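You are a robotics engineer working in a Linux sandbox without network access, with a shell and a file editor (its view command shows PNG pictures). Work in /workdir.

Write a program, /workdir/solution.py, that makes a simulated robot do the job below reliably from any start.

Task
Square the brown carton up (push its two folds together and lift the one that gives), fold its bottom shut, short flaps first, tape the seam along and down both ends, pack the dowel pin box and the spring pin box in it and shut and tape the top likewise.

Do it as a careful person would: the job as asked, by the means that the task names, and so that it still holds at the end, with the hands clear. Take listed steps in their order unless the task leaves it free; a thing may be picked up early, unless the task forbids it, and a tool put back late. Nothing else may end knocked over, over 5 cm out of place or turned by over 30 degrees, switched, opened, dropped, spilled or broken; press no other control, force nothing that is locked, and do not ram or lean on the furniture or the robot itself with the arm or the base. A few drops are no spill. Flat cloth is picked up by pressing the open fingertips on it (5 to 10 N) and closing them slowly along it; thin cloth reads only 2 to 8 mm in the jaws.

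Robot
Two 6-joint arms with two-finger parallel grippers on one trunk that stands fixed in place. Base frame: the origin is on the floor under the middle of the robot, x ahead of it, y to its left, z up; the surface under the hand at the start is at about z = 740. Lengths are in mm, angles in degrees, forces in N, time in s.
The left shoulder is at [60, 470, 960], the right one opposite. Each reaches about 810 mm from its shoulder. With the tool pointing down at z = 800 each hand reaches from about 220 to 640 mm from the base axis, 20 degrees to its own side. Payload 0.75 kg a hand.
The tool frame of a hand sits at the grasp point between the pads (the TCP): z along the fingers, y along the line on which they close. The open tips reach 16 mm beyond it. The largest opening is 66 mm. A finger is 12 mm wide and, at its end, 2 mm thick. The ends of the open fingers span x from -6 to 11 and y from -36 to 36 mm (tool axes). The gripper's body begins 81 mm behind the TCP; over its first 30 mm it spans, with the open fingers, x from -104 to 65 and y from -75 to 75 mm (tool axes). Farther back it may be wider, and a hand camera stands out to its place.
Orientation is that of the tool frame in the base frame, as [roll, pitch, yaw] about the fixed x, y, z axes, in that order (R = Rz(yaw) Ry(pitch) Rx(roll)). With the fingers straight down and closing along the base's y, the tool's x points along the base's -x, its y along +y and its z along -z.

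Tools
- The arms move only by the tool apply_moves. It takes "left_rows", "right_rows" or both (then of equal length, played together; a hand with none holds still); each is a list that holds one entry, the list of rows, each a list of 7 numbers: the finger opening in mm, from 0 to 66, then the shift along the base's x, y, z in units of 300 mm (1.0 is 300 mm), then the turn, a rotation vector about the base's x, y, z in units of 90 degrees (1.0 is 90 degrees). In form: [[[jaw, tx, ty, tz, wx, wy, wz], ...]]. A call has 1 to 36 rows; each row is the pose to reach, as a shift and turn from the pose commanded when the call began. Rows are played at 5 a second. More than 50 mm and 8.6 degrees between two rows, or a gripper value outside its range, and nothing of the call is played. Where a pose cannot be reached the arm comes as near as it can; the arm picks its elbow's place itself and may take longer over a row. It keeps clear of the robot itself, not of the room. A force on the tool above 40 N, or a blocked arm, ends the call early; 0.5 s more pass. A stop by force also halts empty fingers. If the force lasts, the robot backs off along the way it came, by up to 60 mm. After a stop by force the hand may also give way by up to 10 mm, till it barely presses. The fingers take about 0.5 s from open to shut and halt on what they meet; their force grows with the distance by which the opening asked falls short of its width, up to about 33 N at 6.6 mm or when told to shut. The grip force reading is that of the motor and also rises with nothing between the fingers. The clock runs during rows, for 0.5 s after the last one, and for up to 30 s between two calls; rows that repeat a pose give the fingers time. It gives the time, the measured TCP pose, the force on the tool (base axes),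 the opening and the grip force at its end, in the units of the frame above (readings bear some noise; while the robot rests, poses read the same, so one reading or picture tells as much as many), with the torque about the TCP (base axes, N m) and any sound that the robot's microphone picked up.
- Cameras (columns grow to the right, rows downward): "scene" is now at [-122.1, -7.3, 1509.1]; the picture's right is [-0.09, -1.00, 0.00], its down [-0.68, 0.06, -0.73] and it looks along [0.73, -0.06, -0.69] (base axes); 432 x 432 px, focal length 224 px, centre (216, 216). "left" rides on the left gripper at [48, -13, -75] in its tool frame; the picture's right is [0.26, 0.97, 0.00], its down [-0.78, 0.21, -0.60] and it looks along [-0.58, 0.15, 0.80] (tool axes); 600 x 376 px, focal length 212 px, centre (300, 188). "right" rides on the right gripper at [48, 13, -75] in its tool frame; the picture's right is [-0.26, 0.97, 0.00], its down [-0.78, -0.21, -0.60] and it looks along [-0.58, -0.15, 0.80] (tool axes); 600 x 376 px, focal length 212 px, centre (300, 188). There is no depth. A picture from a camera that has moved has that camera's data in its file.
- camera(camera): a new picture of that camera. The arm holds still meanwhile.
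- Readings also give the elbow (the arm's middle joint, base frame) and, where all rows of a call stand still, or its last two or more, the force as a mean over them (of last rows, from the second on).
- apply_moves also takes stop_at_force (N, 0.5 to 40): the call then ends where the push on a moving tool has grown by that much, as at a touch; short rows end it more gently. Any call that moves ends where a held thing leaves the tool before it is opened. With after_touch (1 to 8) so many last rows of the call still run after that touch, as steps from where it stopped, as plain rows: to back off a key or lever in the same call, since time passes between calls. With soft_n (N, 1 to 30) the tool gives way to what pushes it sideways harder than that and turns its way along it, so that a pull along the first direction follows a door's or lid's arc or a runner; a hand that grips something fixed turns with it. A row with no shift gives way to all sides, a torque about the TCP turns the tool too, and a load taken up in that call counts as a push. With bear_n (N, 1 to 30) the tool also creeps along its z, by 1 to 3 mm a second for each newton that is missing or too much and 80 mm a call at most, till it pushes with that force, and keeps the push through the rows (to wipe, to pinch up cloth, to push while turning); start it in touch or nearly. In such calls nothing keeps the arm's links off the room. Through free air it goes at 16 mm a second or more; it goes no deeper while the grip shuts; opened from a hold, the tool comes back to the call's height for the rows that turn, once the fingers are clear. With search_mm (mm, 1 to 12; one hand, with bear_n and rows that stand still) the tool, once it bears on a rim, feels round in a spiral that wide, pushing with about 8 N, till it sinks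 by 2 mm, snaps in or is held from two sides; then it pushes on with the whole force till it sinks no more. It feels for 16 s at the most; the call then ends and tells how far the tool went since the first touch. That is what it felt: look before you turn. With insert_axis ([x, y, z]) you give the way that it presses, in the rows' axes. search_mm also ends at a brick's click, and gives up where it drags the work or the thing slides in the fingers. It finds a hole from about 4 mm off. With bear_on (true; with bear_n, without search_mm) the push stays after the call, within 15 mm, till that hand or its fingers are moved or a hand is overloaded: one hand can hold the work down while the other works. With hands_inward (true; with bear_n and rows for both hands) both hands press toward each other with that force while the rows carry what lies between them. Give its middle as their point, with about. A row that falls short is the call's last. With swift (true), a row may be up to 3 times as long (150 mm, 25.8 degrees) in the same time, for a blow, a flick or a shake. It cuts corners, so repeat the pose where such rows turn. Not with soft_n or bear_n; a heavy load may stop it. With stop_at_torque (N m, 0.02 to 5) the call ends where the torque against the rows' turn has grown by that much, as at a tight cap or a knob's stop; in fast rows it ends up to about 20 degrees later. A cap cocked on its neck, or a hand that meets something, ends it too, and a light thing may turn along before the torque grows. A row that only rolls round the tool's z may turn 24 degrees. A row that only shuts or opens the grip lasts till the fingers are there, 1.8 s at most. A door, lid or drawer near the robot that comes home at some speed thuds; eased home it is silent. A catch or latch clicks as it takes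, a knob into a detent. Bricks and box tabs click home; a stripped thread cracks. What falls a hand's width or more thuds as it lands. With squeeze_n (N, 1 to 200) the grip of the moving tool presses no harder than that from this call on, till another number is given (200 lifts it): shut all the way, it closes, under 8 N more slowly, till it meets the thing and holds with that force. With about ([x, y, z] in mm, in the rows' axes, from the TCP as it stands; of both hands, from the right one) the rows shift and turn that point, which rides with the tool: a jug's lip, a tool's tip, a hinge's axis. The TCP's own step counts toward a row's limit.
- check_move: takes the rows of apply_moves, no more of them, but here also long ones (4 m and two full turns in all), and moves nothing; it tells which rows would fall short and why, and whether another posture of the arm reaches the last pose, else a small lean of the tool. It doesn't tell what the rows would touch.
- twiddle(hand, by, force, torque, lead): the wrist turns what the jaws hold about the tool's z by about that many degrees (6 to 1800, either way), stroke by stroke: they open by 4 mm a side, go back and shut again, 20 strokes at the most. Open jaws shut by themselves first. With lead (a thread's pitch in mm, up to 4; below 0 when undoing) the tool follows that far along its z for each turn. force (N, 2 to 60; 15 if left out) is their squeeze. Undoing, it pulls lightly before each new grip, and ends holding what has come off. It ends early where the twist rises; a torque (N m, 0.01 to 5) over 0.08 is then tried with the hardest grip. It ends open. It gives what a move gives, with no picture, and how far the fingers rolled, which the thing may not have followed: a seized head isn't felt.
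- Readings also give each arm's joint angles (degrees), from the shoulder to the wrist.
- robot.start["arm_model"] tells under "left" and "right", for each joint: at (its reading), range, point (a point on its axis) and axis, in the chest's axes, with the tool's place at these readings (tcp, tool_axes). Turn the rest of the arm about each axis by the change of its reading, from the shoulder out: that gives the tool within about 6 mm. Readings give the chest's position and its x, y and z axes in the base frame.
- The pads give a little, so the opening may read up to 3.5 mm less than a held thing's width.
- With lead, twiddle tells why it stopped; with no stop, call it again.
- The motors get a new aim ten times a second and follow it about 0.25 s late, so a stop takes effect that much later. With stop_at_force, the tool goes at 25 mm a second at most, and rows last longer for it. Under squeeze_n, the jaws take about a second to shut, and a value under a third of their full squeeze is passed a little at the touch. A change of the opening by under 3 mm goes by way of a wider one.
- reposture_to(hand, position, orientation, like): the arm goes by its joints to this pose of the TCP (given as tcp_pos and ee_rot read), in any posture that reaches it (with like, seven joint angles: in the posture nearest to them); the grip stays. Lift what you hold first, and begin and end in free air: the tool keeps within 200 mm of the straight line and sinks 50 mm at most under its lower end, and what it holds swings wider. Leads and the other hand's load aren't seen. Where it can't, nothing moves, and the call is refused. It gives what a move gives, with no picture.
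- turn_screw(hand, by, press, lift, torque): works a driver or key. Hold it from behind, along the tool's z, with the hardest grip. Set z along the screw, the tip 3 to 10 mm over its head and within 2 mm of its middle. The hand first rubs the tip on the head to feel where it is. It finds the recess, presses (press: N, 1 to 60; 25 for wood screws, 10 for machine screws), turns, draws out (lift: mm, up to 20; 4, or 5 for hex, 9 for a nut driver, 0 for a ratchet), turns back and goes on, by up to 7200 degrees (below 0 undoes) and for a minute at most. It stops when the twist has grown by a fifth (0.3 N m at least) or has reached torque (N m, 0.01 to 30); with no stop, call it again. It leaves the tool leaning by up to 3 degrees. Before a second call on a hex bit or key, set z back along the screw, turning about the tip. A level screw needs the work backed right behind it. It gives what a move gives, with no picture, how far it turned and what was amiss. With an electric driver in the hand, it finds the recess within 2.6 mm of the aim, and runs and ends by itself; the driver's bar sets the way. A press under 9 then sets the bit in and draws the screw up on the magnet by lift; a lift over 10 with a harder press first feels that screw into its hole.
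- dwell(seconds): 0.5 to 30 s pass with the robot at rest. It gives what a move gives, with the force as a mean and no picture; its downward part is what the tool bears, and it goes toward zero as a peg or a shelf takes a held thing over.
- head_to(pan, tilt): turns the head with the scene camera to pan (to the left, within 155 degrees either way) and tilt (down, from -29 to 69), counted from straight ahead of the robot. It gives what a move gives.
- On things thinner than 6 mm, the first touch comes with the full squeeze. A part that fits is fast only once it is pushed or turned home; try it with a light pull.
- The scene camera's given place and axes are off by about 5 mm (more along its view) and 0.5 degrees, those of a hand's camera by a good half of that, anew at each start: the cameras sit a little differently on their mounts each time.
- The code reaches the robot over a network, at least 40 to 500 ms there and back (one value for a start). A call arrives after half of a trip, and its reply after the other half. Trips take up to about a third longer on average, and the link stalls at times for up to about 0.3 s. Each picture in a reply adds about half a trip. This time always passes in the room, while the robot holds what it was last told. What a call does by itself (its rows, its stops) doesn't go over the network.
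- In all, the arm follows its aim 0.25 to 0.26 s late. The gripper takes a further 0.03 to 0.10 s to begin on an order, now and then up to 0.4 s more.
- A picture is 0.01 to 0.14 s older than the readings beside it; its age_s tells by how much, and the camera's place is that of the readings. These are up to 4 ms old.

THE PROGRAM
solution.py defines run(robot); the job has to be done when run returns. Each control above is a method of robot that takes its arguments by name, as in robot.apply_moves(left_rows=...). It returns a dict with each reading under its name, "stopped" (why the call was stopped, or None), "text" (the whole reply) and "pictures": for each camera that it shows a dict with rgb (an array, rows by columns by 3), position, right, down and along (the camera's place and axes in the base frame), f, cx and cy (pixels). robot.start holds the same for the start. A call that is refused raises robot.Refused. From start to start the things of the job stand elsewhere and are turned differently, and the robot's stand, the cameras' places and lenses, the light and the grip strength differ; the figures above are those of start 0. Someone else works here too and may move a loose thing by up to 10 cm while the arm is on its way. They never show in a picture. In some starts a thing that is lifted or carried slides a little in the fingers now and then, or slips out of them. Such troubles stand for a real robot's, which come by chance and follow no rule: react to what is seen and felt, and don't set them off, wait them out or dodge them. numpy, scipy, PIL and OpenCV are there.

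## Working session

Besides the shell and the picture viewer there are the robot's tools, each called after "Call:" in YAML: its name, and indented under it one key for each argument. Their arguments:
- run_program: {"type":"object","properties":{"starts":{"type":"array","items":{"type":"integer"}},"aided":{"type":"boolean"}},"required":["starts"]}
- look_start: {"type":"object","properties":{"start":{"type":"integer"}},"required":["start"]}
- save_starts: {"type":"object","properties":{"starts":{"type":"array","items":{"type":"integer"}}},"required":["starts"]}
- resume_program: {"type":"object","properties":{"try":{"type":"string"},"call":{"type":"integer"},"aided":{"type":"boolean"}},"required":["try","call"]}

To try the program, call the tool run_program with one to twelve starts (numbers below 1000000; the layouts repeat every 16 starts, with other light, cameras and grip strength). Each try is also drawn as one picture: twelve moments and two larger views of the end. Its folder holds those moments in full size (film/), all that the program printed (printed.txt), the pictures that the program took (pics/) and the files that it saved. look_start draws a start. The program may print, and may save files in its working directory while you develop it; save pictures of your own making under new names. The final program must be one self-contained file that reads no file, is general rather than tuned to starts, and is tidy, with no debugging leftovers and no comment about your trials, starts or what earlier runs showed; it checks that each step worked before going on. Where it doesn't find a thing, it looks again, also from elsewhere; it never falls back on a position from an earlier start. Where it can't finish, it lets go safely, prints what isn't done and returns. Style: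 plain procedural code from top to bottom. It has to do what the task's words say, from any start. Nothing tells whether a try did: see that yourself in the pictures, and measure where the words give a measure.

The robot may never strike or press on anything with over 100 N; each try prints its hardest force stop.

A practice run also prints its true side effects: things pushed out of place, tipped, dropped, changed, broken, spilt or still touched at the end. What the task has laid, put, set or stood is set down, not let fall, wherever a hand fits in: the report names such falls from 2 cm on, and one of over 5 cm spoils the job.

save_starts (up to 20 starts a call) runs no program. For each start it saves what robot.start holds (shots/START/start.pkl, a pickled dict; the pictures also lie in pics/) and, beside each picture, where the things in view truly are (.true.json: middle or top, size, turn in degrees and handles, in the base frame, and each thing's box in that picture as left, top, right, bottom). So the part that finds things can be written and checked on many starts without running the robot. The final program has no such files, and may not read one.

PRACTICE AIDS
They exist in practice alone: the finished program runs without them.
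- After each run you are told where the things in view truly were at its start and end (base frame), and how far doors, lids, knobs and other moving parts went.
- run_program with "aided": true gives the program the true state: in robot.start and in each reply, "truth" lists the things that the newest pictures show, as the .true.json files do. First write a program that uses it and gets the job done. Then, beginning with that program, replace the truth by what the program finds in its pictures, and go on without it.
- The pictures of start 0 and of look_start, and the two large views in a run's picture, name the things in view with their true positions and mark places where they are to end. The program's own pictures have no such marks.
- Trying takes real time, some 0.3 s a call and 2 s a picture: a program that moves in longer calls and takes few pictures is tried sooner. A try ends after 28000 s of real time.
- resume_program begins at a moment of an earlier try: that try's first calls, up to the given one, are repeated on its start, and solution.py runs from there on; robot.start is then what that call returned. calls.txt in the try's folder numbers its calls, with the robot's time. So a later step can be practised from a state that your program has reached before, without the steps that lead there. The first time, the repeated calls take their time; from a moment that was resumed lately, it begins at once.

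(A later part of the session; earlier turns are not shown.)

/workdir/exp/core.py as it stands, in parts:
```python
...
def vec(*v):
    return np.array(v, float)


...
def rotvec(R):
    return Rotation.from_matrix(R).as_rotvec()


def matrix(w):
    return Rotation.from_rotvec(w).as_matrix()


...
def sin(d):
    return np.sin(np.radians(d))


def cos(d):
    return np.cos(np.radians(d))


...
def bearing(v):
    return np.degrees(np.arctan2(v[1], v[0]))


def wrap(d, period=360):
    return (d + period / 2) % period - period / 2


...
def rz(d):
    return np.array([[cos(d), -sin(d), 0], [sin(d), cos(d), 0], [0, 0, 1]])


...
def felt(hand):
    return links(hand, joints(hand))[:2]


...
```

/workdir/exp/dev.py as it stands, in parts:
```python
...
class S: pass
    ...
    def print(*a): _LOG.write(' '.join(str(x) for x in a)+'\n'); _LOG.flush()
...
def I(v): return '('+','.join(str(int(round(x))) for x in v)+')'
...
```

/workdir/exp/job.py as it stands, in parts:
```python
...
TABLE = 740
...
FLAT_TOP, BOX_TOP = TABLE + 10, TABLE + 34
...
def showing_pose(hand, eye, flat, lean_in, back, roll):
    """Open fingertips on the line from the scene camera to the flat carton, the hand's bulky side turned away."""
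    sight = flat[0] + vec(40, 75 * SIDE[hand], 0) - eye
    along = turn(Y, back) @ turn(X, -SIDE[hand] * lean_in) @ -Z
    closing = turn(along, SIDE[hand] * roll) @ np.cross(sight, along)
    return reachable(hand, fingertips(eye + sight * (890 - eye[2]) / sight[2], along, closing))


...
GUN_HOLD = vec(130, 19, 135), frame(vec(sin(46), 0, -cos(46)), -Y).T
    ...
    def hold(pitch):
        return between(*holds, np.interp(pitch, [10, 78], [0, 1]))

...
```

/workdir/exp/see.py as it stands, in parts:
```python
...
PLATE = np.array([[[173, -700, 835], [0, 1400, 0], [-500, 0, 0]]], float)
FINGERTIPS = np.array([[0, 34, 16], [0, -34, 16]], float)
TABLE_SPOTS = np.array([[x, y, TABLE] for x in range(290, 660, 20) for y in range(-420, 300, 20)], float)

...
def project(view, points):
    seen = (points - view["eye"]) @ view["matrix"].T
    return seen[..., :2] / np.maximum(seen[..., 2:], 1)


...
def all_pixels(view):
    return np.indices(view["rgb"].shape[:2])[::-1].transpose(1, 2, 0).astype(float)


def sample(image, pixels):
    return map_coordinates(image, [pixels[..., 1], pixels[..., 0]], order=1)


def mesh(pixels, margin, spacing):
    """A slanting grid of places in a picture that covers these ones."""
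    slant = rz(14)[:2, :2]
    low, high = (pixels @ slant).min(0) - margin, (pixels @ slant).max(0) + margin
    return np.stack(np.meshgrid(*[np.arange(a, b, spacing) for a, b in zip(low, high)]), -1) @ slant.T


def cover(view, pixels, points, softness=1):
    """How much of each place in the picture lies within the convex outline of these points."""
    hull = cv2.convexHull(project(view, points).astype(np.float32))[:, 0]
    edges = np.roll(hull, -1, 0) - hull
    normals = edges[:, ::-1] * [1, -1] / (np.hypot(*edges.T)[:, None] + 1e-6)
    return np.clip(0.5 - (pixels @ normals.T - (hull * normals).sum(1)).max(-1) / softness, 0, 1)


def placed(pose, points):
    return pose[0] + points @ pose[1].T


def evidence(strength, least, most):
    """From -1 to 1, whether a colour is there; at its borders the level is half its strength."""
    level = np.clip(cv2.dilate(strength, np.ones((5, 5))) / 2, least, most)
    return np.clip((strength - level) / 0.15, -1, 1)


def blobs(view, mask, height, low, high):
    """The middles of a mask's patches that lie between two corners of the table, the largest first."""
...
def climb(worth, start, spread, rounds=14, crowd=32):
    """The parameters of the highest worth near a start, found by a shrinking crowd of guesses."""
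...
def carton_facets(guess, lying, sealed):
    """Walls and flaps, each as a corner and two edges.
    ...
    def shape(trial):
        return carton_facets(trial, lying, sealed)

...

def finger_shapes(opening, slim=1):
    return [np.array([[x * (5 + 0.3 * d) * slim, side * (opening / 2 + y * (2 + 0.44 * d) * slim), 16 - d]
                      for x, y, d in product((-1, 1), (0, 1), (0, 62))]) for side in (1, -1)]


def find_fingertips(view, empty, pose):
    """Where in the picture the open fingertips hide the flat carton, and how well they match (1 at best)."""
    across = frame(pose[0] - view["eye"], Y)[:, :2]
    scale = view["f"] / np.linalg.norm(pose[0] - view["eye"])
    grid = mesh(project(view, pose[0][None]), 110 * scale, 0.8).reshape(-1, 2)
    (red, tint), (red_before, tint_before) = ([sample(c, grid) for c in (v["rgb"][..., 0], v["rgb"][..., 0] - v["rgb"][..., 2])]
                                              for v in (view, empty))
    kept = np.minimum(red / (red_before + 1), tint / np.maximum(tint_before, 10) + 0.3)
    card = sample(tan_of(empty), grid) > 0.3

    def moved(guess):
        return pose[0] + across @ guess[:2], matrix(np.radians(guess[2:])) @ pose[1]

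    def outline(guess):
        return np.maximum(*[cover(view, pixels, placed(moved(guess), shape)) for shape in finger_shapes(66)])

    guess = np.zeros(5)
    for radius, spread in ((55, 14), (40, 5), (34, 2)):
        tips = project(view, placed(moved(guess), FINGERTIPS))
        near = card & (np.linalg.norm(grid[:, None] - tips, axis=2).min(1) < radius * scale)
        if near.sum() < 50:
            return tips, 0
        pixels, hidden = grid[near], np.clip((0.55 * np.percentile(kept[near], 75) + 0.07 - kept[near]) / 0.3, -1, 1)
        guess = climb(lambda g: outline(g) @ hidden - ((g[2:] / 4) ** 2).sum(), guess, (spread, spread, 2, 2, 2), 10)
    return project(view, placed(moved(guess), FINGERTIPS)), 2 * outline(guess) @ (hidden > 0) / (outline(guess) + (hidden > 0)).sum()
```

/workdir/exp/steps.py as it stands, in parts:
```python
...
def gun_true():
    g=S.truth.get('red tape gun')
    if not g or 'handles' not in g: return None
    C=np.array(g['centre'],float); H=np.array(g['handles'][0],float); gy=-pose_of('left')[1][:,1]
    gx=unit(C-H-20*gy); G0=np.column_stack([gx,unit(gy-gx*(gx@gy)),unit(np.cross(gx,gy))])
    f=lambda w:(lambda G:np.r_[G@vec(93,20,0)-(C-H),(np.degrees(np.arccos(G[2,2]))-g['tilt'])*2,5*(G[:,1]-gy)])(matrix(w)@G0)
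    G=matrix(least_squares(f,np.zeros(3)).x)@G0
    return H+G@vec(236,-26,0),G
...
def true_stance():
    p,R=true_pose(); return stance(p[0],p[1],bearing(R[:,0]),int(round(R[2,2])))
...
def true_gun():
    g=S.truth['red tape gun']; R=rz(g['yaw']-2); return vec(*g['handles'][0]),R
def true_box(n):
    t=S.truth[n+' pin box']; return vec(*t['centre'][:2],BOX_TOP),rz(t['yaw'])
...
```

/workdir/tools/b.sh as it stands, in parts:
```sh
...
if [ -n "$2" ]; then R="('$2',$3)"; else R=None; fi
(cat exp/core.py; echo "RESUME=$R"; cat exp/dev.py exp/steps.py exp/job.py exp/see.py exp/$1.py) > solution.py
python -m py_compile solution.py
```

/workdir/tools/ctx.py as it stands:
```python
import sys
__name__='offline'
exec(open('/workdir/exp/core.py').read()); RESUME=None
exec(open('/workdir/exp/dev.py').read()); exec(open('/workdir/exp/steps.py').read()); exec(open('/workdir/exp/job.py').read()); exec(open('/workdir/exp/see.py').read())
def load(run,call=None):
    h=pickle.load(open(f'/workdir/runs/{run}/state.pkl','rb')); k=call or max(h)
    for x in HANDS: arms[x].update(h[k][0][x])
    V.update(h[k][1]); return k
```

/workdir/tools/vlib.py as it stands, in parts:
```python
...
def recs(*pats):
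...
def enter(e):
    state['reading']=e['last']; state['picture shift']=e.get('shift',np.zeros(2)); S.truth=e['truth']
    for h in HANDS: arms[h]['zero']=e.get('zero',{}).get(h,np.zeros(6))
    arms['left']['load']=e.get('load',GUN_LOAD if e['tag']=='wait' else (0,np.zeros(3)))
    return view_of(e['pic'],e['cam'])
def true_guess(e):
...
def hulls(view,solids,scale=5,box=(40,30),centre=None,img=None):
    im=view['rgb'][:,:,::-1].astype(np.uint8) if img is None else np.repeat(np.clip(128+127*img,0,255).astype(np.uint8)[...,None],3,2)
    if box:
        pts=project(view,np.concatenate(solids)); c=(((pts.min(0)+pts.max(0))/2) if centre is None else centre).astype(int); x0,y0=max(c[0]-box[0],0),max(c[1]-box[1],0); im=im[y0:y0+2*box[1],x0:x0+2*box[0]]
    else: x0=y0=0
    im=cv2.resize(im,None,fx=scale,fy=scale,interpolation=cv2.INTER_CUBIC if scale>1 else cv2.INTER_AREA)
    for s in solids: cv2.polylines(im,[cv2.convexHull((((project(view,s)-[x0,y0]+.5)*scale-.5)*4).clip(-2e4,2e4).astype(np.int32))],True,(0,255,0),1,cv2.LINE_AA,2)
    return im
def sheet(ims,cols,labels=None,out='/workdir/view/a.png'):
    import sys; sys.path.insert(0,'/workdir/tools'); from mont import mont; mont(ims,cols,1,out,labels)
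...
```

```bash
cd /workdir && sed -i 's/vec(40, 75 \* SIDE\[hand\], 0)/vec(15, 75 * SIDE[hand], 0)/' exp/job.py && python - <<'EOF'
s=open('exp/see.py').read()
a=s.index('def finger_shapes('); b=s.index('def find_fingertips(')
s=s[:a]+'''OPEN_FINGERS = [np.array([[x * (4.5 + 0.22 * d), side * (33 + y * (2 + 0.44 * d)), 16 - d]
                          for x, y, d in product((-1, 1), (0, 1), (0, 62))]) for side in (1, -1)]
FINGERTIPS = np.array([[0, 34, 16], [0, -34, 16]], float)


'''+s[b:]
s=s.replace("finger_shapes(66)","OPEN_FINGERS").replace("FINGERTIPS = np.array([[0, 34, 16], [0, -34, 16]], float)\nTABLE_SPOTS","TABLE_SPOTS")
s+='''

# ---------------------------------------------------------------- finding the tape gun and the boxes

def cuboid(low, high):
    return np.array(list(product(*zip(low, high))), float)


def drum(x, y, radius, low, high):
    return np.array([[x + radius * cos(a), y + radius * sin(a), z] for a in range(0, 360, 20) for z in (low, high)])


HANDLE, HUB, ROLL = cuboid((-49, -11, -14), (78, 11, 14)), drum(132, 30, 38, 24, 25), drum(132, 30, 55, -24, 24)
ROLLER = vec(236, -26, 0)
TAPE_RUN = np.r_[drum(*ROLLER[:2], 12, -24, 24), drum(126, -24, 1, -24, 24)]
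BOX, LABEL = cuboid((-55, -22.5, -34), (55, 22.5, 0)), cuboid((-47, -16, 0), (47, 16, 0))


def colour_of(view, name):
    red, yellow = view["red"], view["yellow"]
    strength = {"red": red - 0.7 * yellow, "orange": red + yellow - 0.5, "blue": -red - yellow, "yellow": yellow - 2 * np.maximum(red, 0)}
    return evidence(strength[name], 0.2, 0.5) * (view["rgb"].min(2) < 235)


def solids_measure(view, layers, pose, reach):
    """How much evidence (in square mm) painted solids cover at a pose near this one, and the most that they could."""
    scale = view["f"] / np.linalg.norm(pose[0] - view["eye"])
    spacing = max(0.9, 2 * scale)
    corners = project(view, placed(pose, np.concatenate([np.concatenate(solids) for _, solids in layers])))
    pixels = mesh(np.clip(corners, 0, view["rgb"].shape[1::-1]), reach * scale, spacing).reshape(-1, 2)
    values = np.array([sample(image, pixels) for image, _ in layers]) * (spacing / scale) ** 2

    def measure(trial):
        covered = np.array([np.max([cover(view, pixels, placed(trial, s), spacing) for s in solids], 0) for _, solids in layers])
        total = (values * covered).sum(0)
        return total.sum(), np.abs(total).sum()

    return measure


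def fit_on_table(view, layers, starts, least):
    """The best of these poses once it is fitted to the picture; None if less than least square mm or too small a share agree."""
    def moved(pose, change):
        return pose[0] + vec(*change[:2], 0), rz(change[2]) @ pose[1]

    def improved(pose, reach, spread, rounds):
        measure = solids_measure(view, layers, pose, reach)
        pose = moved(pose, climb(lambda c: measure(moved(pose, c))[0] - 0.2 * c @ c, np.zeros(3), spread, rounds, 16))
        return (*measure(pose), pose)

    if not starts:
        return None
    rough = max((improved(pose, 45, (14, 14, 12), 6) for pose in starts), key=lambda fit: fit[0])
    agreed, most, pose = improved(rough[2], 18, (4, 4, 3), 10)
    FIT[:] = agreed, most #d
    return pose if agreed > max(least, 0.5 * most) else None


def find_gun(view, near=None):
    """The pose of the gun's handle on the table, searched near a pose or everywhere."""
    red = colour_of(view, "red")
    layers = [(red, [HANDLE, HUB]), (0.3 * colour_of(view, "orange"), [ROLL])]
    found = near and fit_on_table(view, layers, [near], 2500)
    patches = [] if found else blobs(view, red > 0.3, TABLE + 45, (200, -450), (750, 620))
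    starts = [(vec(*handle[:2], TABLE + 29), rz(bearing(hub - handle) - 13)) for handle, hub in product(patches, patches)
              if 60 < np.linalg.norm(hub - handle) < 190]
    return found or fit_on_table(view, layers, starts, 2500)


def find_box(view, colour, near=None, shown=1, top=BOX_TOP):
    """The pose of a box's top, searched near a pose or everywhere in the part of the picture that is shown."""
    paint = colour_of(view, colour) * shown
    layers = [(paint, [BOX]), (-paint, [LABEL])]
    found = near and fit_on_table(view, layers, [near], 500)
    patches = [] if found else blobs(view, cv2.dilate(paint, np.ones((3, 3))) > 0.3, top - 10, (200, -450), (780, 520))
    return found or fit_on_table(view, layers, [(vec(*p[:2], top), rz(yaw)) for p in patches[:3] for yaw in range(0, 180, 45)], 800)


def find_held_gun(view, hold):
    """Where the roller is and how the gun is turned, in the left tool's axes; None if it is not near the expected hold."""
    p, R = felt("left")

    def held(change):
        G = matrix(np.radians(change[:3])) @ hold[1]
        return change[3:] + G @ (hold[1].T @ hold[0]), G

    def pose(change):
        roller, G = held(change)
        return p + R @ (roller - G @ ROLLER), R @ G

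    layers = [(colour_of(view, "red"), [HUB]), (colour_of(view, "orange"), [ROLL, TAPE_RUN])]
    change = np.zeros(6)
    for reach, spread, rounds in ((70, (5, 8, 5, 2, 2, 2), 8), (20, (2, 2, 2, 2, 2, 2), 14)):
        measure = solids_measure(view, layers, pose(change), reach)
        change = climb(lambda c: measure(pose(c))[0] - 40 * ((c / (5, 10, 5, 3, 3, 3)) ** 2).sum(), change, spread, rounds, 24)
    agreed, most = measure(pose(change))
    FIT[:] = agreed, most #d
    return held(change) if agreed > 0.55 * most else None
'''
open('exp/see.py','w').write(s)
EOF
echo "FIT=[0,0]" >> exp/dev.py
cat > tools/w7.py <<'EOF'
exec(open('/workdir/tools/vlib.py').read())
D=recs('086','084_start1','084_start9','083_start3')
ims=[];L=[];seen=collections.Counter()
for e in D:
    s=e['run'].split('start')[1]
    if (e['tag'],e['cam']) in(('flat','scene'),('gun','left')) and 'red tape gun' in e['truth'] and seen[s,e['cam']]<1:
        seen[s,e['cam']]+=1; v=enter(e); t=time.time(); g=find_gun(v,true_gun() if e['cam']=='left' else None)
        print(s,e['cam'],g and (I(g[0]-true_gun()[0]),round(bearing(g[1][:,0])-bearing(true_gun()[1][:,0]),1)),I(FIT),round(time.time()-t,1))
        g=g or true_gun(); so=[placed(g,x) for x in(HANDLE,HUB,ROLL,TAPE_RUN)]
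        ims.append(hulls(v,so,5,(38,30)) if e['cam']=='scene' else hulls(v,so,.75,None)); L.append(s)
sheet(ims[:12],4,L)
EOF
python tools/w7.py
```

```text
10 scene ('(-3,-2,0)', np.float64(-0.1)) (7777,8389) 0.9
10 left ('(-2,-8,0)', np.float64(3.6)) (4736,7923) 1.7
12 scene ('(5,2,0)', np.float64(0.0)) (7908,9085) 0.6
12 left ('(-5,-2,0)', np.float64(-2.4)) (3934,7608) 2.0
15 scene ('(-1,-4,0)', np.float64(-0.3)) (7561,8353) 0.4
15 left ('(0,4,0)', np.float64(0.1)) (3801,6591) 1.7
6 scene ('(1,2,0)', np.float64(0.4)) (6299,7312) 0.5
7 scene ('(-5,2,0)', np.float64(-0.1)) (8052,8772) 0.8
7 left ('(2,11,0)', np.float64(1.0)) (4765,6275) 1.9
8 scene ('(-4,-10,0)', np.float64(1.1)) (6061,7227) 0.6
8 left ('(-7,-5,0)', np.float64(8.9)) (9224,11006) 1.9
1 left ('(-4,-5,0)', np.float64(4.0)) (8211,9817) 1.9
1 scene ('(-15,3,0)', np.float64(-0.8)) (4160,6144) 0.4
9 scene ('(5,10,0)', np.float64(0.2)) (7379,7992) 0.4
9 left ('(2,-3,0)', np.float64(7.5)) (6452,7608) 1.7
3 scene ('(-9,6,0)', np.float64(0.4)) (8563,9497) 0.4
3 left ('(0,2,0)', np.float64(-1.3)) (6742,7584) 2.6
```

View /workdir/view/a.png

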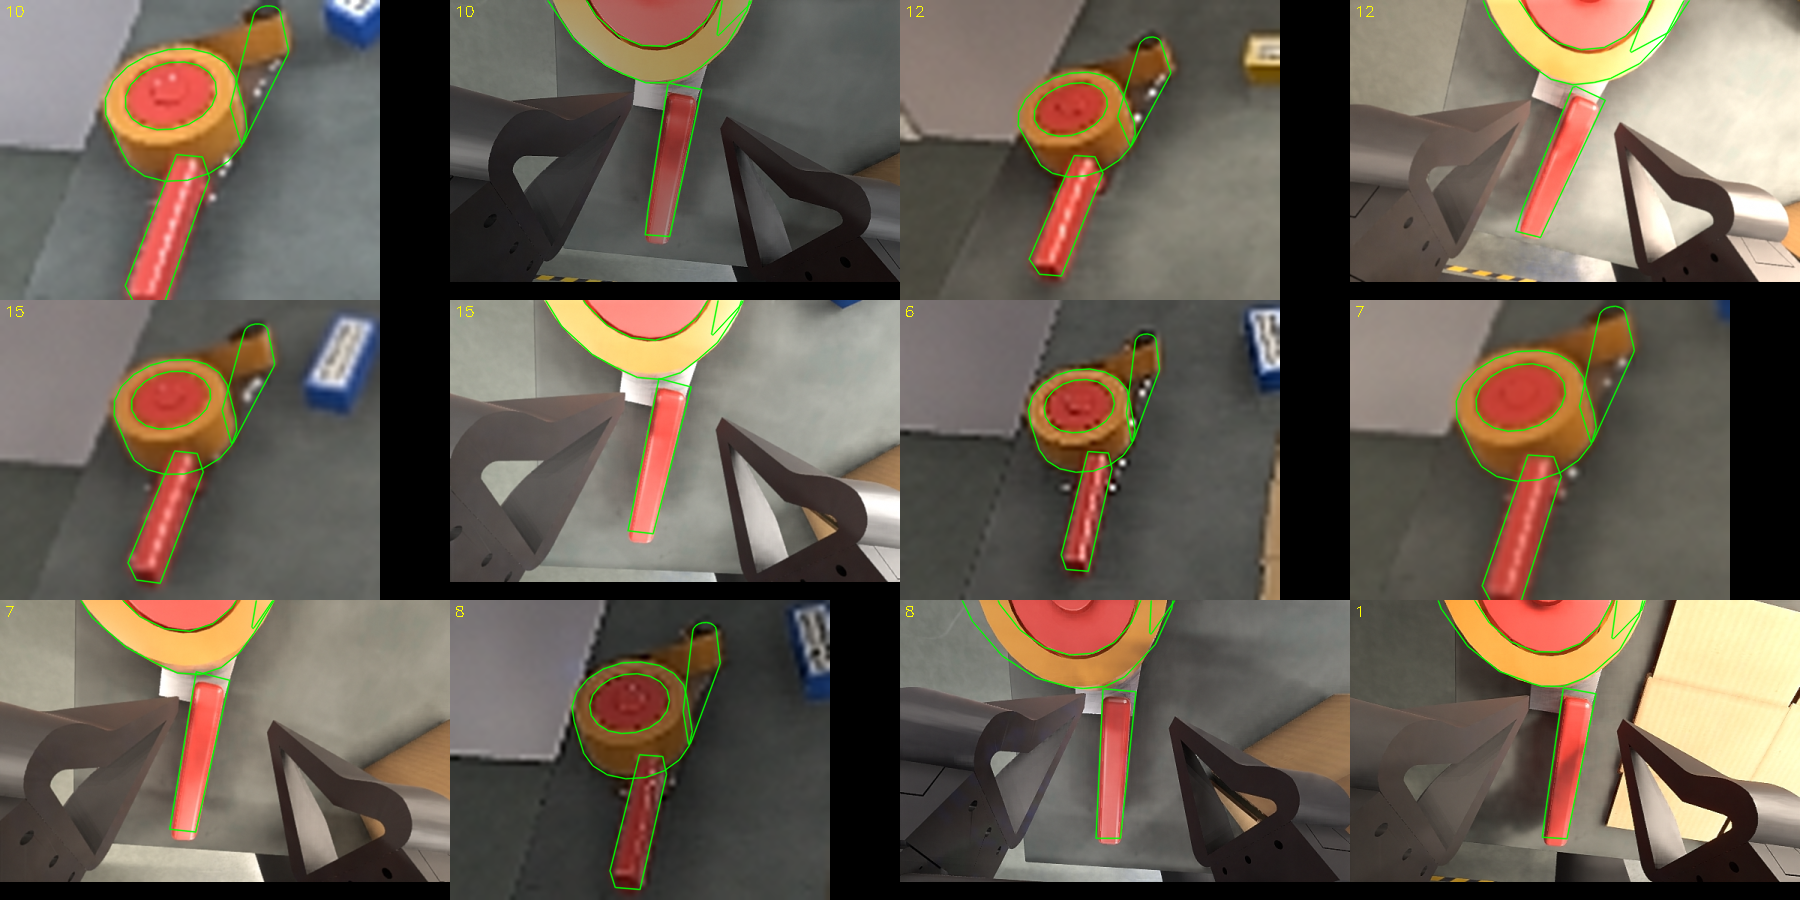

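```bash
cd /workdir && sed -i 's/cuboid((-49, -11, -14), (78, 11, 14)), drum(132, 30, 38, 24, 25), drum(132, 30, 55, -24, 24)/cuboid((-58, -10, -13), (73, 10, 13)), drum(131, 30, 38, 24, 26), drum(131, 30, 54, -24, 24)/; s/drum(126, -24, 1, -24, 24)/drum(179, 54, 1, -24, 24)/' exp/see.py && python tools/w7.py | tr -d "'" | sed 's/np.float64//' && cp view/a.png view/b.png && cat > tools/w8.py <<'EOF'
exec(open('/workdir/tools/vlib.py').read())
D=recs('086','085','084')
OFF={'7':(-2,-1),'15':(1,-4),'12':(5,-3),'1':(-9,-1),'8':(5,-11),'9':(6,3),'10':(0,-7)}
DQ={'10':[.3,1,-.4,-2.5,1.9,-.1],'8':[1.1,1.5,-1,-5.5,.8,-3.2]}
ims=[];L=[];seen=collections.Counter()
for e in D:
    s=e['run'].split('start')[1]
    if e['tag']=='wait' and seen[s]<4:
        seen[s]+=1; v=enter(e); P=vec(340,0,800); e['shift']=project(v,P+vec(*OFF[s],0))-project(v,P); e['zero']={'left':np.array(DQ.get(s,[0]*6),float)}; v=enter(e)
        t=time.time(); h=find_held_gun(v,GUN_HOLD); ro,G=gun_true(); p,R=felt('left'); A=rz(45).T
        print(s,h and (I(A@(p+R@h[0]-ro)),I(np.degrees(rotvec(R@h[1]@G.T)))),'nominal',I(A@(p+R@GUN_HOLD[0]-ro)),I(FIT),round(time.time()-t,1))
        h=h or GUN_HOLD; so=[placed((p+R@(h[0]-h[1]@ROLLER),R@h[1]),x) for x in(HANDLE,HUB,ROLL,TAPE_RUN)]
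        if seen[s]<3: ims.append(hulls(v,so,4,(54,48))); L.append(s)
sheet(ims[:8],4,L)
EOF
python tools/w8.py
```

```text
10 scene ((0,-3,0), (0.6)) (7772,8166) 0.8
10 left ((-1,-8,0), (3.4)) (4994,7458) 2.1
12 scene ((9,1,0), (0.2)) (7803,8821) 0.6
12 left ((-4,-2,0), (-2.5)) (4110,7152) 1.7
15 scene ((2,-5,0), (0.4)) (7385,8108) 0.5
15 left ((1,4,0), (-0.1)) (3947,6163) 1.6
6 scene ((4,1,0), (0.9)) (6233,7176) 0.4
7 scene ((-1,2,0), (0.3)) (7892,8445) 0.7
7 left ((3,11,0), (0.8)) (4947,5827) 1.7
8 scene ((-1,-9,0), (1.1)) (6082,7099) 0.5
8 left ((-5,-5,0), (9.0)) (9373,10483) 1.6
1 left ((-3,-6,0), (4.2)) (8377,9431) 1.5
1 scene ((-12,3,0), (0.1)) (4072,6027) 0.4
9 scene ((8,9,0), (1.0)) (7235,7704) 0.5
9 left ((2,-3,0), (7.8)) (6782,7445) 1.8
3 scene ((-5,5,0), (1.2)) (8464,9268) 0.6
3 left ((1,1,0), (-1.0)) (6342,6757) 3.2
10 ('(9,-2,-4)', '(-2,-2,-2)') nominal (8,-3,-2) (11383,15941) 1.4
10 ('(12,-14,-2)', '(3,-5,-1)') nominal (-16,4,-3) (5859,7574) 2.1
12 ('(-9,4,13)', '(-7,1,-6)') nominal (-8,4,-16) (11934,16309) 1.2
12 ('(18,-12,2)', '(4,-7,-3)') nominal (-10,-9,7) (4892,7814) 1.4
12 ('(-15,7,21)', '(-9,1,-6)') nominal (-15,11,-13) (9517,15083) 0.8
12 ('(20,-12,0)', '(5,-7,-2)') nominal (-10,-5,3) (4903,7482) 1.3
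15 ('(6,-2,-7)', '(-1,-5,-4)') nominal (1,3,-3) (11591,15583) 1.4
15 ('(18,-14,-2)', '(3,-7,-4)') nominal (-7,3,2) (5549,7510) 2.0
15 ('(6,-3,-7)', '(-1,-5,-4)') nominal (0,2,-2) (11020,14007) 1.0
15 ('(17,-12,-2)', '(3,-6,-2)') nominal (-6,4,1) (4882,6899) 1.3
7 ('(26,-8,-19)', '(3,-9,-2)') nominal (17,-2,14) (11664,15852) 1.3
7 ('(-1,-8,3)', '(-2,0,-6)') nominal (10,10,6) (5608,7819) 2.6
7 ('(26,-8,-23)', '(4,-11,-3)') nominal (18,-11,12) (10617,13824) 1.2
7 ('(-3,-10,2)', '(-3,0,-8)') nominal (11,0,5) (4792,7207) 1.8
8 ('(11,-4,-12)', '(0,-4,-2)') nominal (8,1,-1) (10818,14094) 1.3
8 ('(8,-13,-2)', '(0,-4,0)') nominal (-8,4,-2) (4126,7212) 1.8
1 ('(18,-11,-4)', '(3,-8,-3)') nominal (-16,1,10) (5622,7581) 1.6
1 ('(8,-7,0)', '(1,-5,-4)') nominal (-18,2,12) (5302,6664) 1.3
10 ('(16,-12,-5)', '(3,-5,-1)') nominal (-10,0,-1) (6536,8735) 2.9
10 ('(13,-7,-4)', '(3,-4,-2)') nominal (-7,2,0) (6011,7533) 2.4
9 ('(10,-10,2)', '(1,-5,-2)') nominal (-24,6,16) (6396,7725) 1.9
9 ('(10,-9,3)', '(1,-5,-2)') nominal (-22,13,15) (6117,6891) 1.4
```

View /workdir/view/a.png

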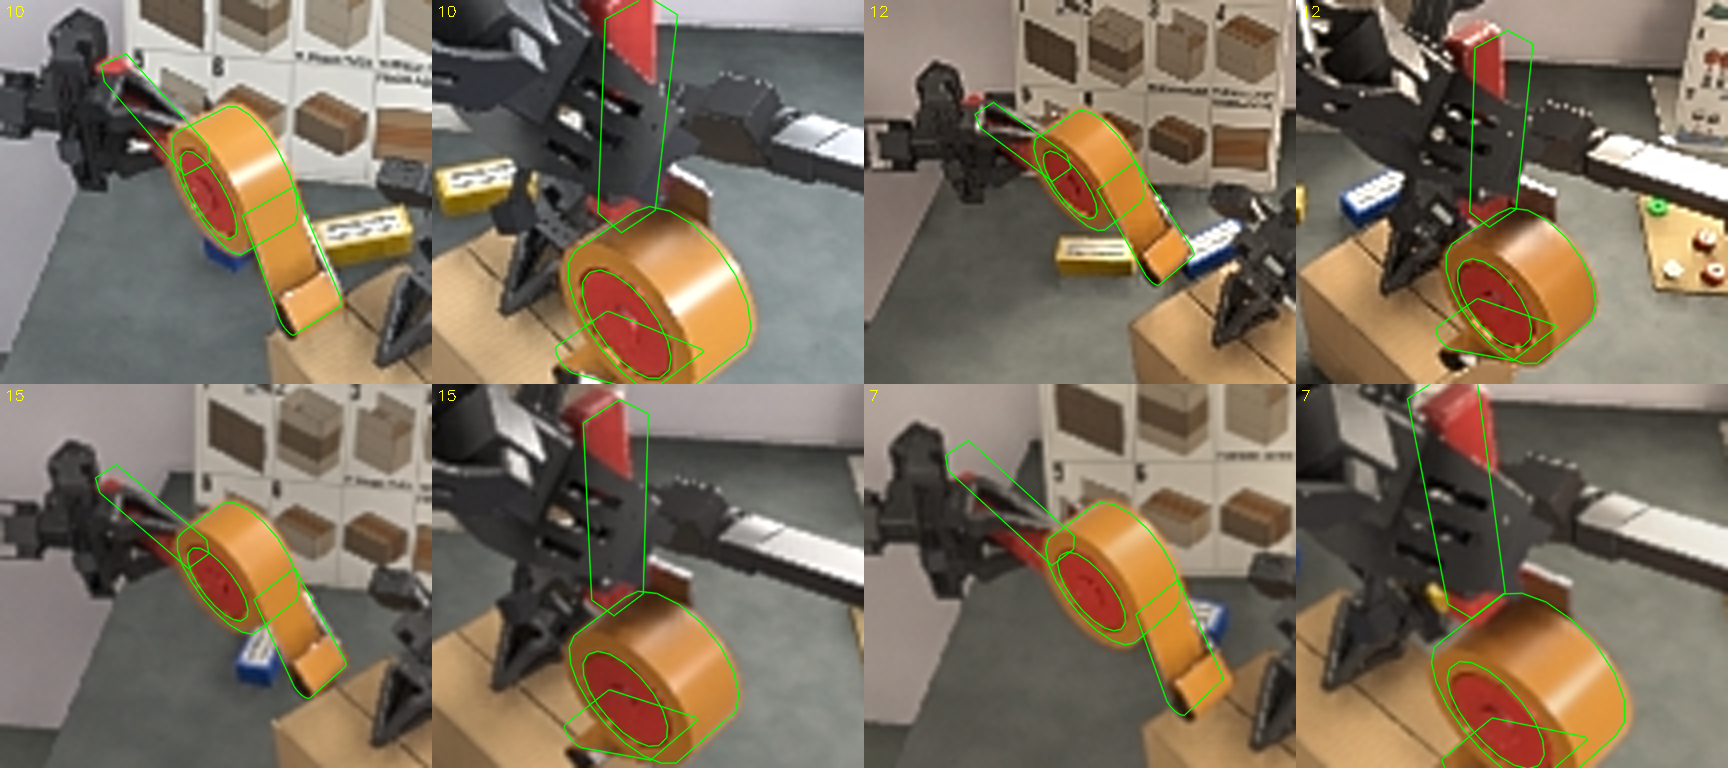

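```bash
cd /workdir && cat > tools/w9.py <<'EOF'
exec(open('/workdir/tools/vlib.py').read())
D=recs('086_start10','086_start15')
OFF={'7':(-2,-1),'15':(1,-4),'12':(5,-3),'1':(-9,-1),'8':(5,-11),'9':(6,3),'10':(0,-7)}
ims=[];L=[];seen=collections.Counter()
for e in D:
    s=e['run'].split('start')[1]
    if e['tag']=='wait' and seen[s]<2:
        seen[s]+=1; v=enter(e); P=vec(340,0,800); e['shift']=project(v,P+vec(*OFF[s],0))-project(v,P); v=enter(e)
        ro,G=gun_true(); so=[placed((ro-G@ROLLER,G),x) for x in(HANDLE,HUB,ROLL,TAPE_RUN,drum(236,-26,11.5,24,25))]
        ims+=[hulls(v,so,4,(54,60)),hulls(v,so,4,(54,60),img=colour_of(v,'orange'))]; L+=[s,s]
sheet(ims[:8],4,L)
EOF
python tools/w9.py
```

```text
(no output)
```

View /workdir/view/a.png

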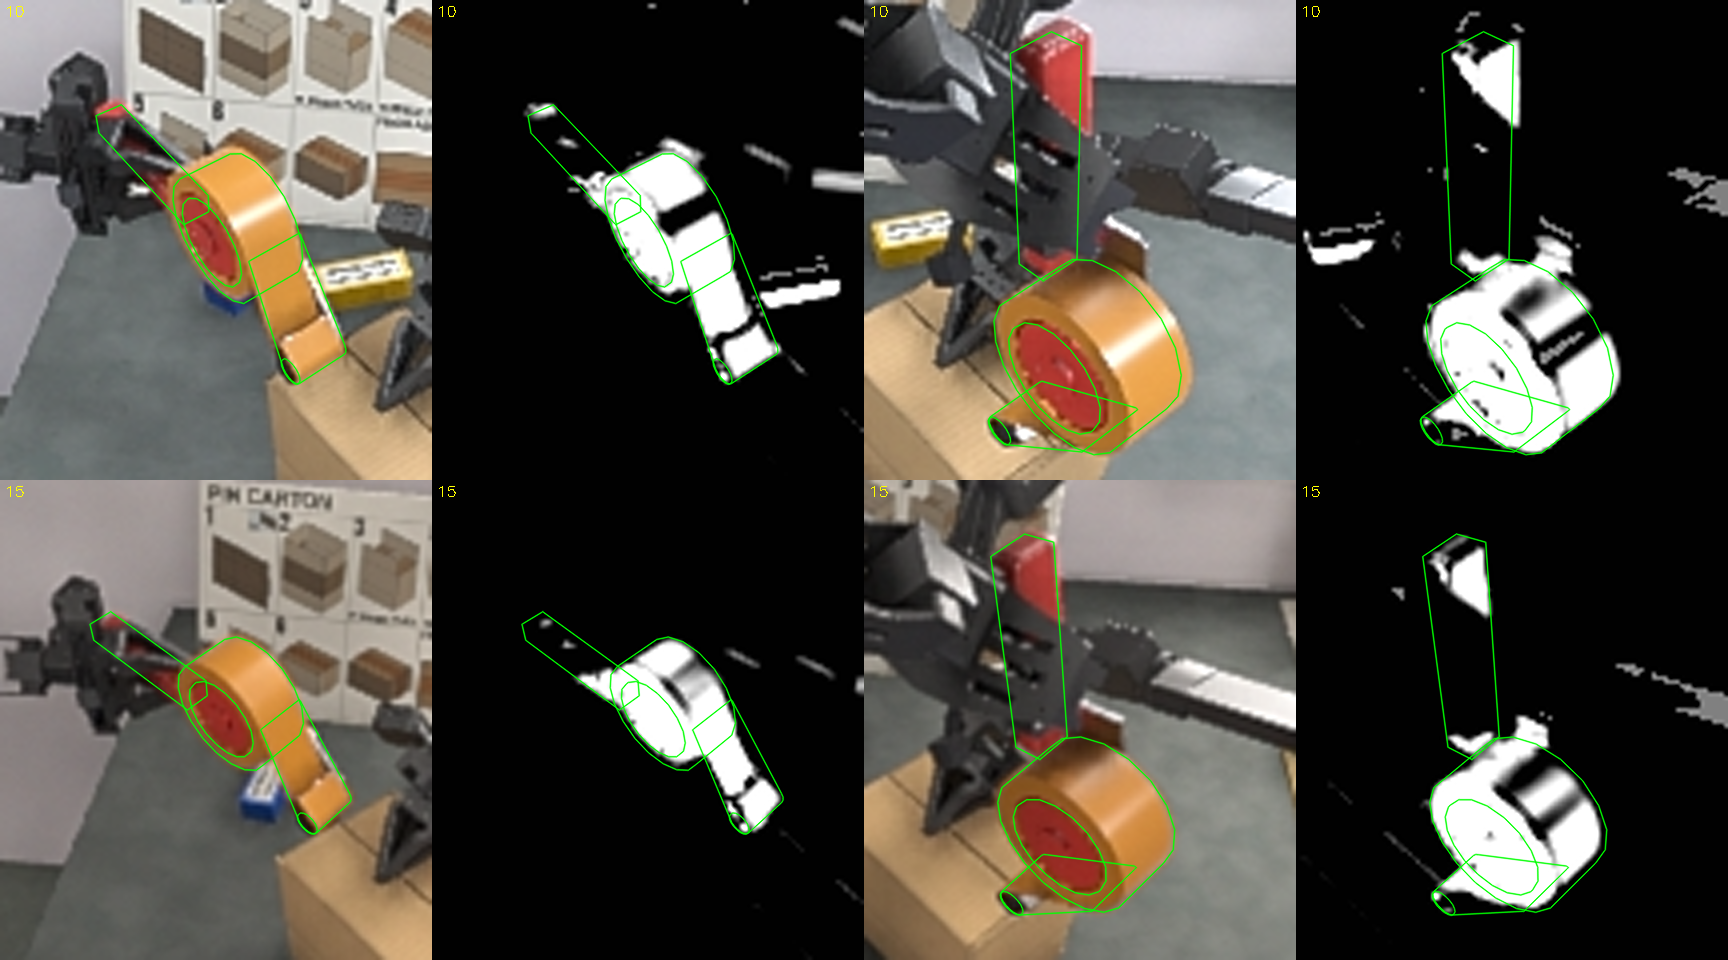

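```bash
cd /workdir && python - <<'EOF'
s=open('exp/see.py').read()
s=s.replace("TAPE_RUN = np.r_[drum(*ROLLER[:2], 12, -24, 24), drum(179, 54, 1, -24, 24)]","TAPE_RUN, ROLLER_END = np.array([[*end, z] for end in ((179, 54), (226, -31)) for z in (-24, 24)], float), drum(236, -26, 11, 24, 25)")
s=s.replace('''    layers = [(colour_of(view, "red"), [HUB]), (colour_of(view, "orange"), [ROLL, TAPE_RUN])]
''','''    red, darker = colour_of(view, "red"), cv2.blur(view["light"], (13, 13)) - view["light"]
    orange = np.maximum(colour_of(view, "orange"), -np.clip(1 + 6 * darker, 0, 1))
    layers = [(red, [HUB]), (np.maximum(red, 0), [HANDLE]), (orange, [ROLL, TAPE_RUN]), (np.clip(5 * darker - 1, -1, 3), [ROLLER_END])]
''')
open('exp/see.py','w').write(s)
EOF
python tools/w8.py | tr -d "'"
```

```text
10 ((9,-1,-3), (0,-1,-1)) nominal (8,-3,-2) (14236,15035) 3.3
10 ((-1,-2,-1), (1,1,0)) nominal (-16,4,-3) (8290,8759) 6.5
12 ((-15,7,19), (-7,5,-5)) nominal (-8,4,-16) (15392,16733) 1.9
12 ((0,-1,4), (1,0,-3)) nominal (-10,-9,7) (7567,8611) 3.8
12 ((-23,12,28), (-9,6,-7)) nominal (-15,11,-13) (13278,14967) 1.7
12 ((2,-1,2), (2,-1,-3)) nominal (-10,-5,3) (7092,8004) 3.4
15 ((-1,0,0), (-2,-2,-3)) nominal (1,3,-3) (14098,15328) 2.4
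15 ((4,-3,0), (1,-1,-4)) nominal (-7,3,2) (7931,8469) 3.9
15 ((0,0,0), (-2,-2,-3)) nominal (0,2,-2) (12929,13933) 1.8
15 ((2,0,-1), (1,0,-1)) nominal (-6,4,1) (7069,7745) 3.8
7 ((21,-8,-12), (2,-7,-1)) nominal (17,-2,14) (14098,14807) 2.4
7 ((-2,1,2), (0,2,-4)) nominal (10,10,6) (7999,8683) 7.1
7 ((25,-9,-19), (3,-9,0)) nominal (18,-11,12) (12428,13157) 3.0
7 ((-5,-1,2), (-1,3,-7)) nominal (11,0,5) (7088,8000) 4.8
8 ((8,-2,-7), (0,-1,0)) nominal (8,1,-1) (13440,13802) 2.2
8 ((2,-2,-2), (1,0,1)) nominal (-8,4,-2) (6881,7893) 4.0
1 ((-1,-1,3), (0,-1,-3)) nominal (-16,1,10) (9052,9468) 4.4
1 ((-6,0,6), (-1,-1,-5)) nominal (-18,2,12) (8491,8818) 3.6
10 ((0,-4,2), (0,0,-1)) nominal (-10,0,-1) (9953,10463) 8.1
10 ((-1,-1,2), (0,0,-2)) nominal (-7,2,0) (9281,9684) 6.4
9 ((-2,-3,6), (-1,0,-3)) nominal (-24,6,16) (9321,9790) 4.9
9 ((-1,0,6), (0,0,-3)) nominal (-22,13,15) (8617,9155) 3.7
```

View /workdir/view/a.png

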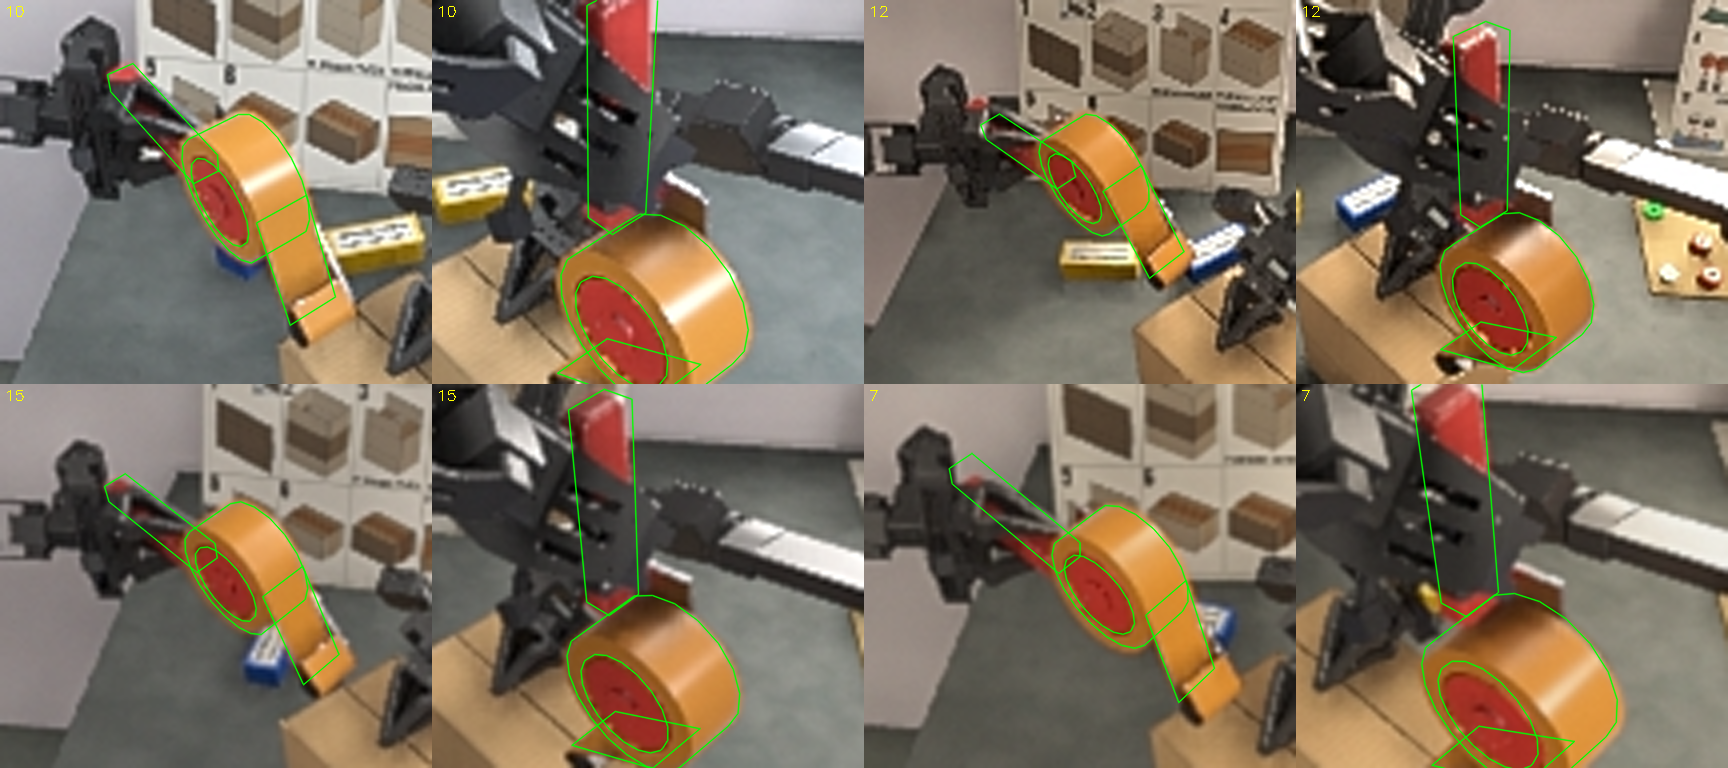

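```bash
cd /workdir && sed -i 's|spacing = max(0.9, 2 \* scale)|spacing = max(0.9, scale * reach / 7)|' exp/see.py && python tools/w8.py | tr -d "'" | head -8 && cat >> exp/see.py <<'EOF'


def outline_of(view, points):
    return cover(view, all_pixels(view), points)
EOF
cat > tools/w10.py <<'EOF'
exec(open('/workdir/tools/vlib.py').read())
D=recs('086','084_start1','084_start9','083_start3','090','081_start5')
OFF={'7':(-2,-1),'15':(1,-4),'12':(5,-3),'1':(-9,-1),'8':(5,-11),'9':(6,3),'10':(0,-7),'3':(-4,3),'6':(4,0),'214':(-7,-12),'5':(0,0)}
ims=[];L=[];seen=collections.Counter(); mode=sys.argv[1]
for e in D:
    s=e['run'].split('start')[1]
    if e['tag']!=mode or seen[s]>=(2 if mode in('pre','packed') else 1): continue
    seen[s]+=1; v=enter(e)
    if e['cam']=='scene': P=vec(340,0,800); e['shift']=project(v,P+vec(*OFF[s],0))-project(v,P); v=enter(e)
    o='';so=[]
    for n,c in(('dowel','blue'),('spring','yellow')):
        if n+' pin box' not in e['truth']: continue
        b=true_box(n); t=time.time(); shown=1; top=BOX_TOP; near=None
        if mode=='pre':
            if np.linalg.norm((b[0]-felt(e['cam'])[0])[:2])>30: continue
            near=b
        if mode=='spread':
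            F=carton_facets(np.nan_to_num(true_guess(e)[0]),0,1); shown=1-outline_of(v,np.r_[F[:,0],F.sum(1),F[:,:2].sum(1),F[:,::2].sum(1)]); near=b[0]+vec(8,-8,0),b[1]@rz(8)
        if mode=='packed':
            C=true_stance()
            if np.linalg.norm((b[0]-C[0])[:2])>90: continue
            shown=outline_of(v,placed(C,cuboid((-100,-68,50),(100,68,50)))); top=e['truth'][n+' pin box']['centre'][2]+17
        g=find_box(v,c,near,shown,top); o+=f" {c} {g and I((g[0]-b[0])[:2])+str(round(wrap(bearing(g[1][:,0])-bearing(b[1][:,0]),180)))} {I(FIT)} {time.time()-t:.1f}s"
        so+=[placed(g or b,BOX),placed(g or b,LABEL)]
    print(s,e['cam'],o)
    if so: ims.append(hulls(v,so,4,(55,35)) if e['cam']=='scene' else hulls(v,so,.73,None)); L.append(s)
sheet(ims[:16],4,L)
EOF
for m in flat spread packed pre; do echo $m; python tools/w10.py $m; done
```

```text
10 ((8,-1,-2), (-1,-1,-1)) nominal (8,-3,-2) (14214,15007) 1.8
10 ((0,-1,-1), (1,1,0)) nominal (-16,4,-3) (8334,8833) 1.3
12 ((-15,7,19), (-7,5,-5)) nominal (-8,4,-16) (15379,16748) 1.1
12 ((1,-2,4), (1,0,-3)) nominal (-10,-9,7) (7596,8624) 1.4
12 ((-22,12,27), (-9,6,-7)) nominal (-15,11,-13) (13245,14939) 1.0
12 ((4,-2,1), (2,-2,-2)) nominal (-10,-5,3) (7045,7931) 1.4
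15 ((0,0,-1), (-2,-2,-3)) nominal (1,3,-3) (14080,15290) 1.4
15 ((4,-2,0), (1,-1,-3)) nominal (-7,3,2) (7889,8456) 1.5
flat
10 scene  blue (4,4)2 (2344,2962) 0.6s yellow None (-259,3218) 0.4s
12 scene  blue (5,1)1 (1646,2234) 0.3s yellow None (-759,3065) 0.5s
15 scene  blue (0,-2)-1 (1565,2210) 0.2s yellow None (-862,2742) 0.3s
6 scene  blue (2,2)0 (1123,1757) 0.2s yellow None (-937,2028) 0.2s
7 scene  blue (1,2)0 (2368,3182) 0.3s yellow None (-700,2404) 0.3s
8 scene  blue (-3,3)1 (1779,2080) 0.2s yellow None (219,3252) 0.2s
1 scene  blue (7,2)3 (1409,1673) 0.2s yellow None (-1761,1761) 0.6s
9 scene  blue None (1364,2832) 0.2s yellow None (-1000,2740) 0.4s
3 scene  blue (2,1)0 (1555,2264) 0.2s yellow None (-1175,2096) 0.5s
214 scene  blue (2,-3)0 (1799,2058) 0.4s yellow None (-609,2077) 0.4s
5 scene  blue (5,-4)2 (2194,2719) 0.4s yellow None (-342,2877) 0.3s
spread
10 scene  blue (4,4)1 (2278,2949) 0.3s yellow None (-367,759) 0.6s
12 scene  blue None (454,1310) 0.5s yellow None (-799,3109) 0.6s
15 scene  blue (-1,-2)0 (1514,2176) 0.2s yellow None (-854,2748) 0.2s
7 scene  blue (1,2)-1 (2132,3036) 0.1s yellow None (-66,131) 0.5s
8 scene  blue (-3,3)1 (1791,2108) 0.1s yellow None (141,3288) 0.2s
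1 scene  blue (6,2)6 (929,1268) 0.1s yellow None (-1222,2584) 0.3s
9 scene  blue None (744,2753) 0.5s yellow None (-6,6) 0.3s
3 scene  blue (2,2)0 (1415,2195) 0.1s yellow None (-1305,2230) 0.3s
5 scene  blue None (-179,229) 0.5s yellow None (-66,309) 0.4s
packed
10 scene  blue None (145,575) 0.4s
10 scene  blue None (216,675) 0.4s yellow None (-1,1) 0.3s
12 scene  yellow None (-2,2) 0.6s
12 scene  blue None (182,670) 0.3s yellow None (-3,3) 0.3s
15 scene  yellow None (-164,164) 0.2s
15 scene  blue None (-33,578) 0.3s yellow None (-33,578) 0.0s
7 scene  blue None (0,0) 0.4s
7 scene  blue None (-1,1) 0.5s yellow None (-1,1) 0.0s
8 scene  yellow None (-1,1) 0.3s
8 scene  blue None (-325,676) 0.5s yellow None (-150,150) 0.2s
1 scene  yellow None (-3,3) 0.4s
1 scene  blue None (-380,397) 0.3s yellow None (-380,397) 0.1s
9 scene  yellow None (-380,397) 0.1s
9 scene  blue None (-1,1) 0.5s yellow None (0,0) 0.5s
3 scene  yellow None (-1,1) 0.5s
3 scene  blue None (-147,481) 0.5s yellow None (-1,1) 0.5s
5 scene  yellow None (-1,1) 0.2s
5 scene  blue None (-243,535) 0.2s yellow None (-1,1) 0.2s
pre
10 left  blue (-2,-3)1 (1815,2215) 0.1s
10 left  yellow (-1,-4)1 (1576,2111) 0.1s
12 left  yellow None (-677,1234) 0.8s
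12 left  blue (4,-4)-1 (1620,2001) 0.1s
15 right  yellow (-3,2)1 (1351,1746) 0.2s
15 left  blue (-1,0)-1 (1848,2070) 0.1s
7 left  blue (1,6)-1 (1828,1914) 0.2s
7 right  yellow (3,-3)3 (1533,1961) 0.2s
8 right  yellow (4,-2)2 (1534,1976) 0.2s
8 left  blue (-8,-1)5 (1209,1712) 0.2s
1 right  yellow None (0,0) 0.6s
1 right  blue (4,4)2 (1513,2083) 0.4s
9 right  yellow (0,4)-1 (1505,1813) 0.1s
9 left  blue (-6,-1)6 (1574,1999) 0.1s
3 right  yellow (0,3)-2 (1392,1845) 0.1s
3 left  blue (3,0)-1 (1843,1920) 0.2s
5 right  yellow (-2,-2)1 (1461,1973) 0.1s
5 left  blue (1,-4)1 (1935,2044) 0.1s
```

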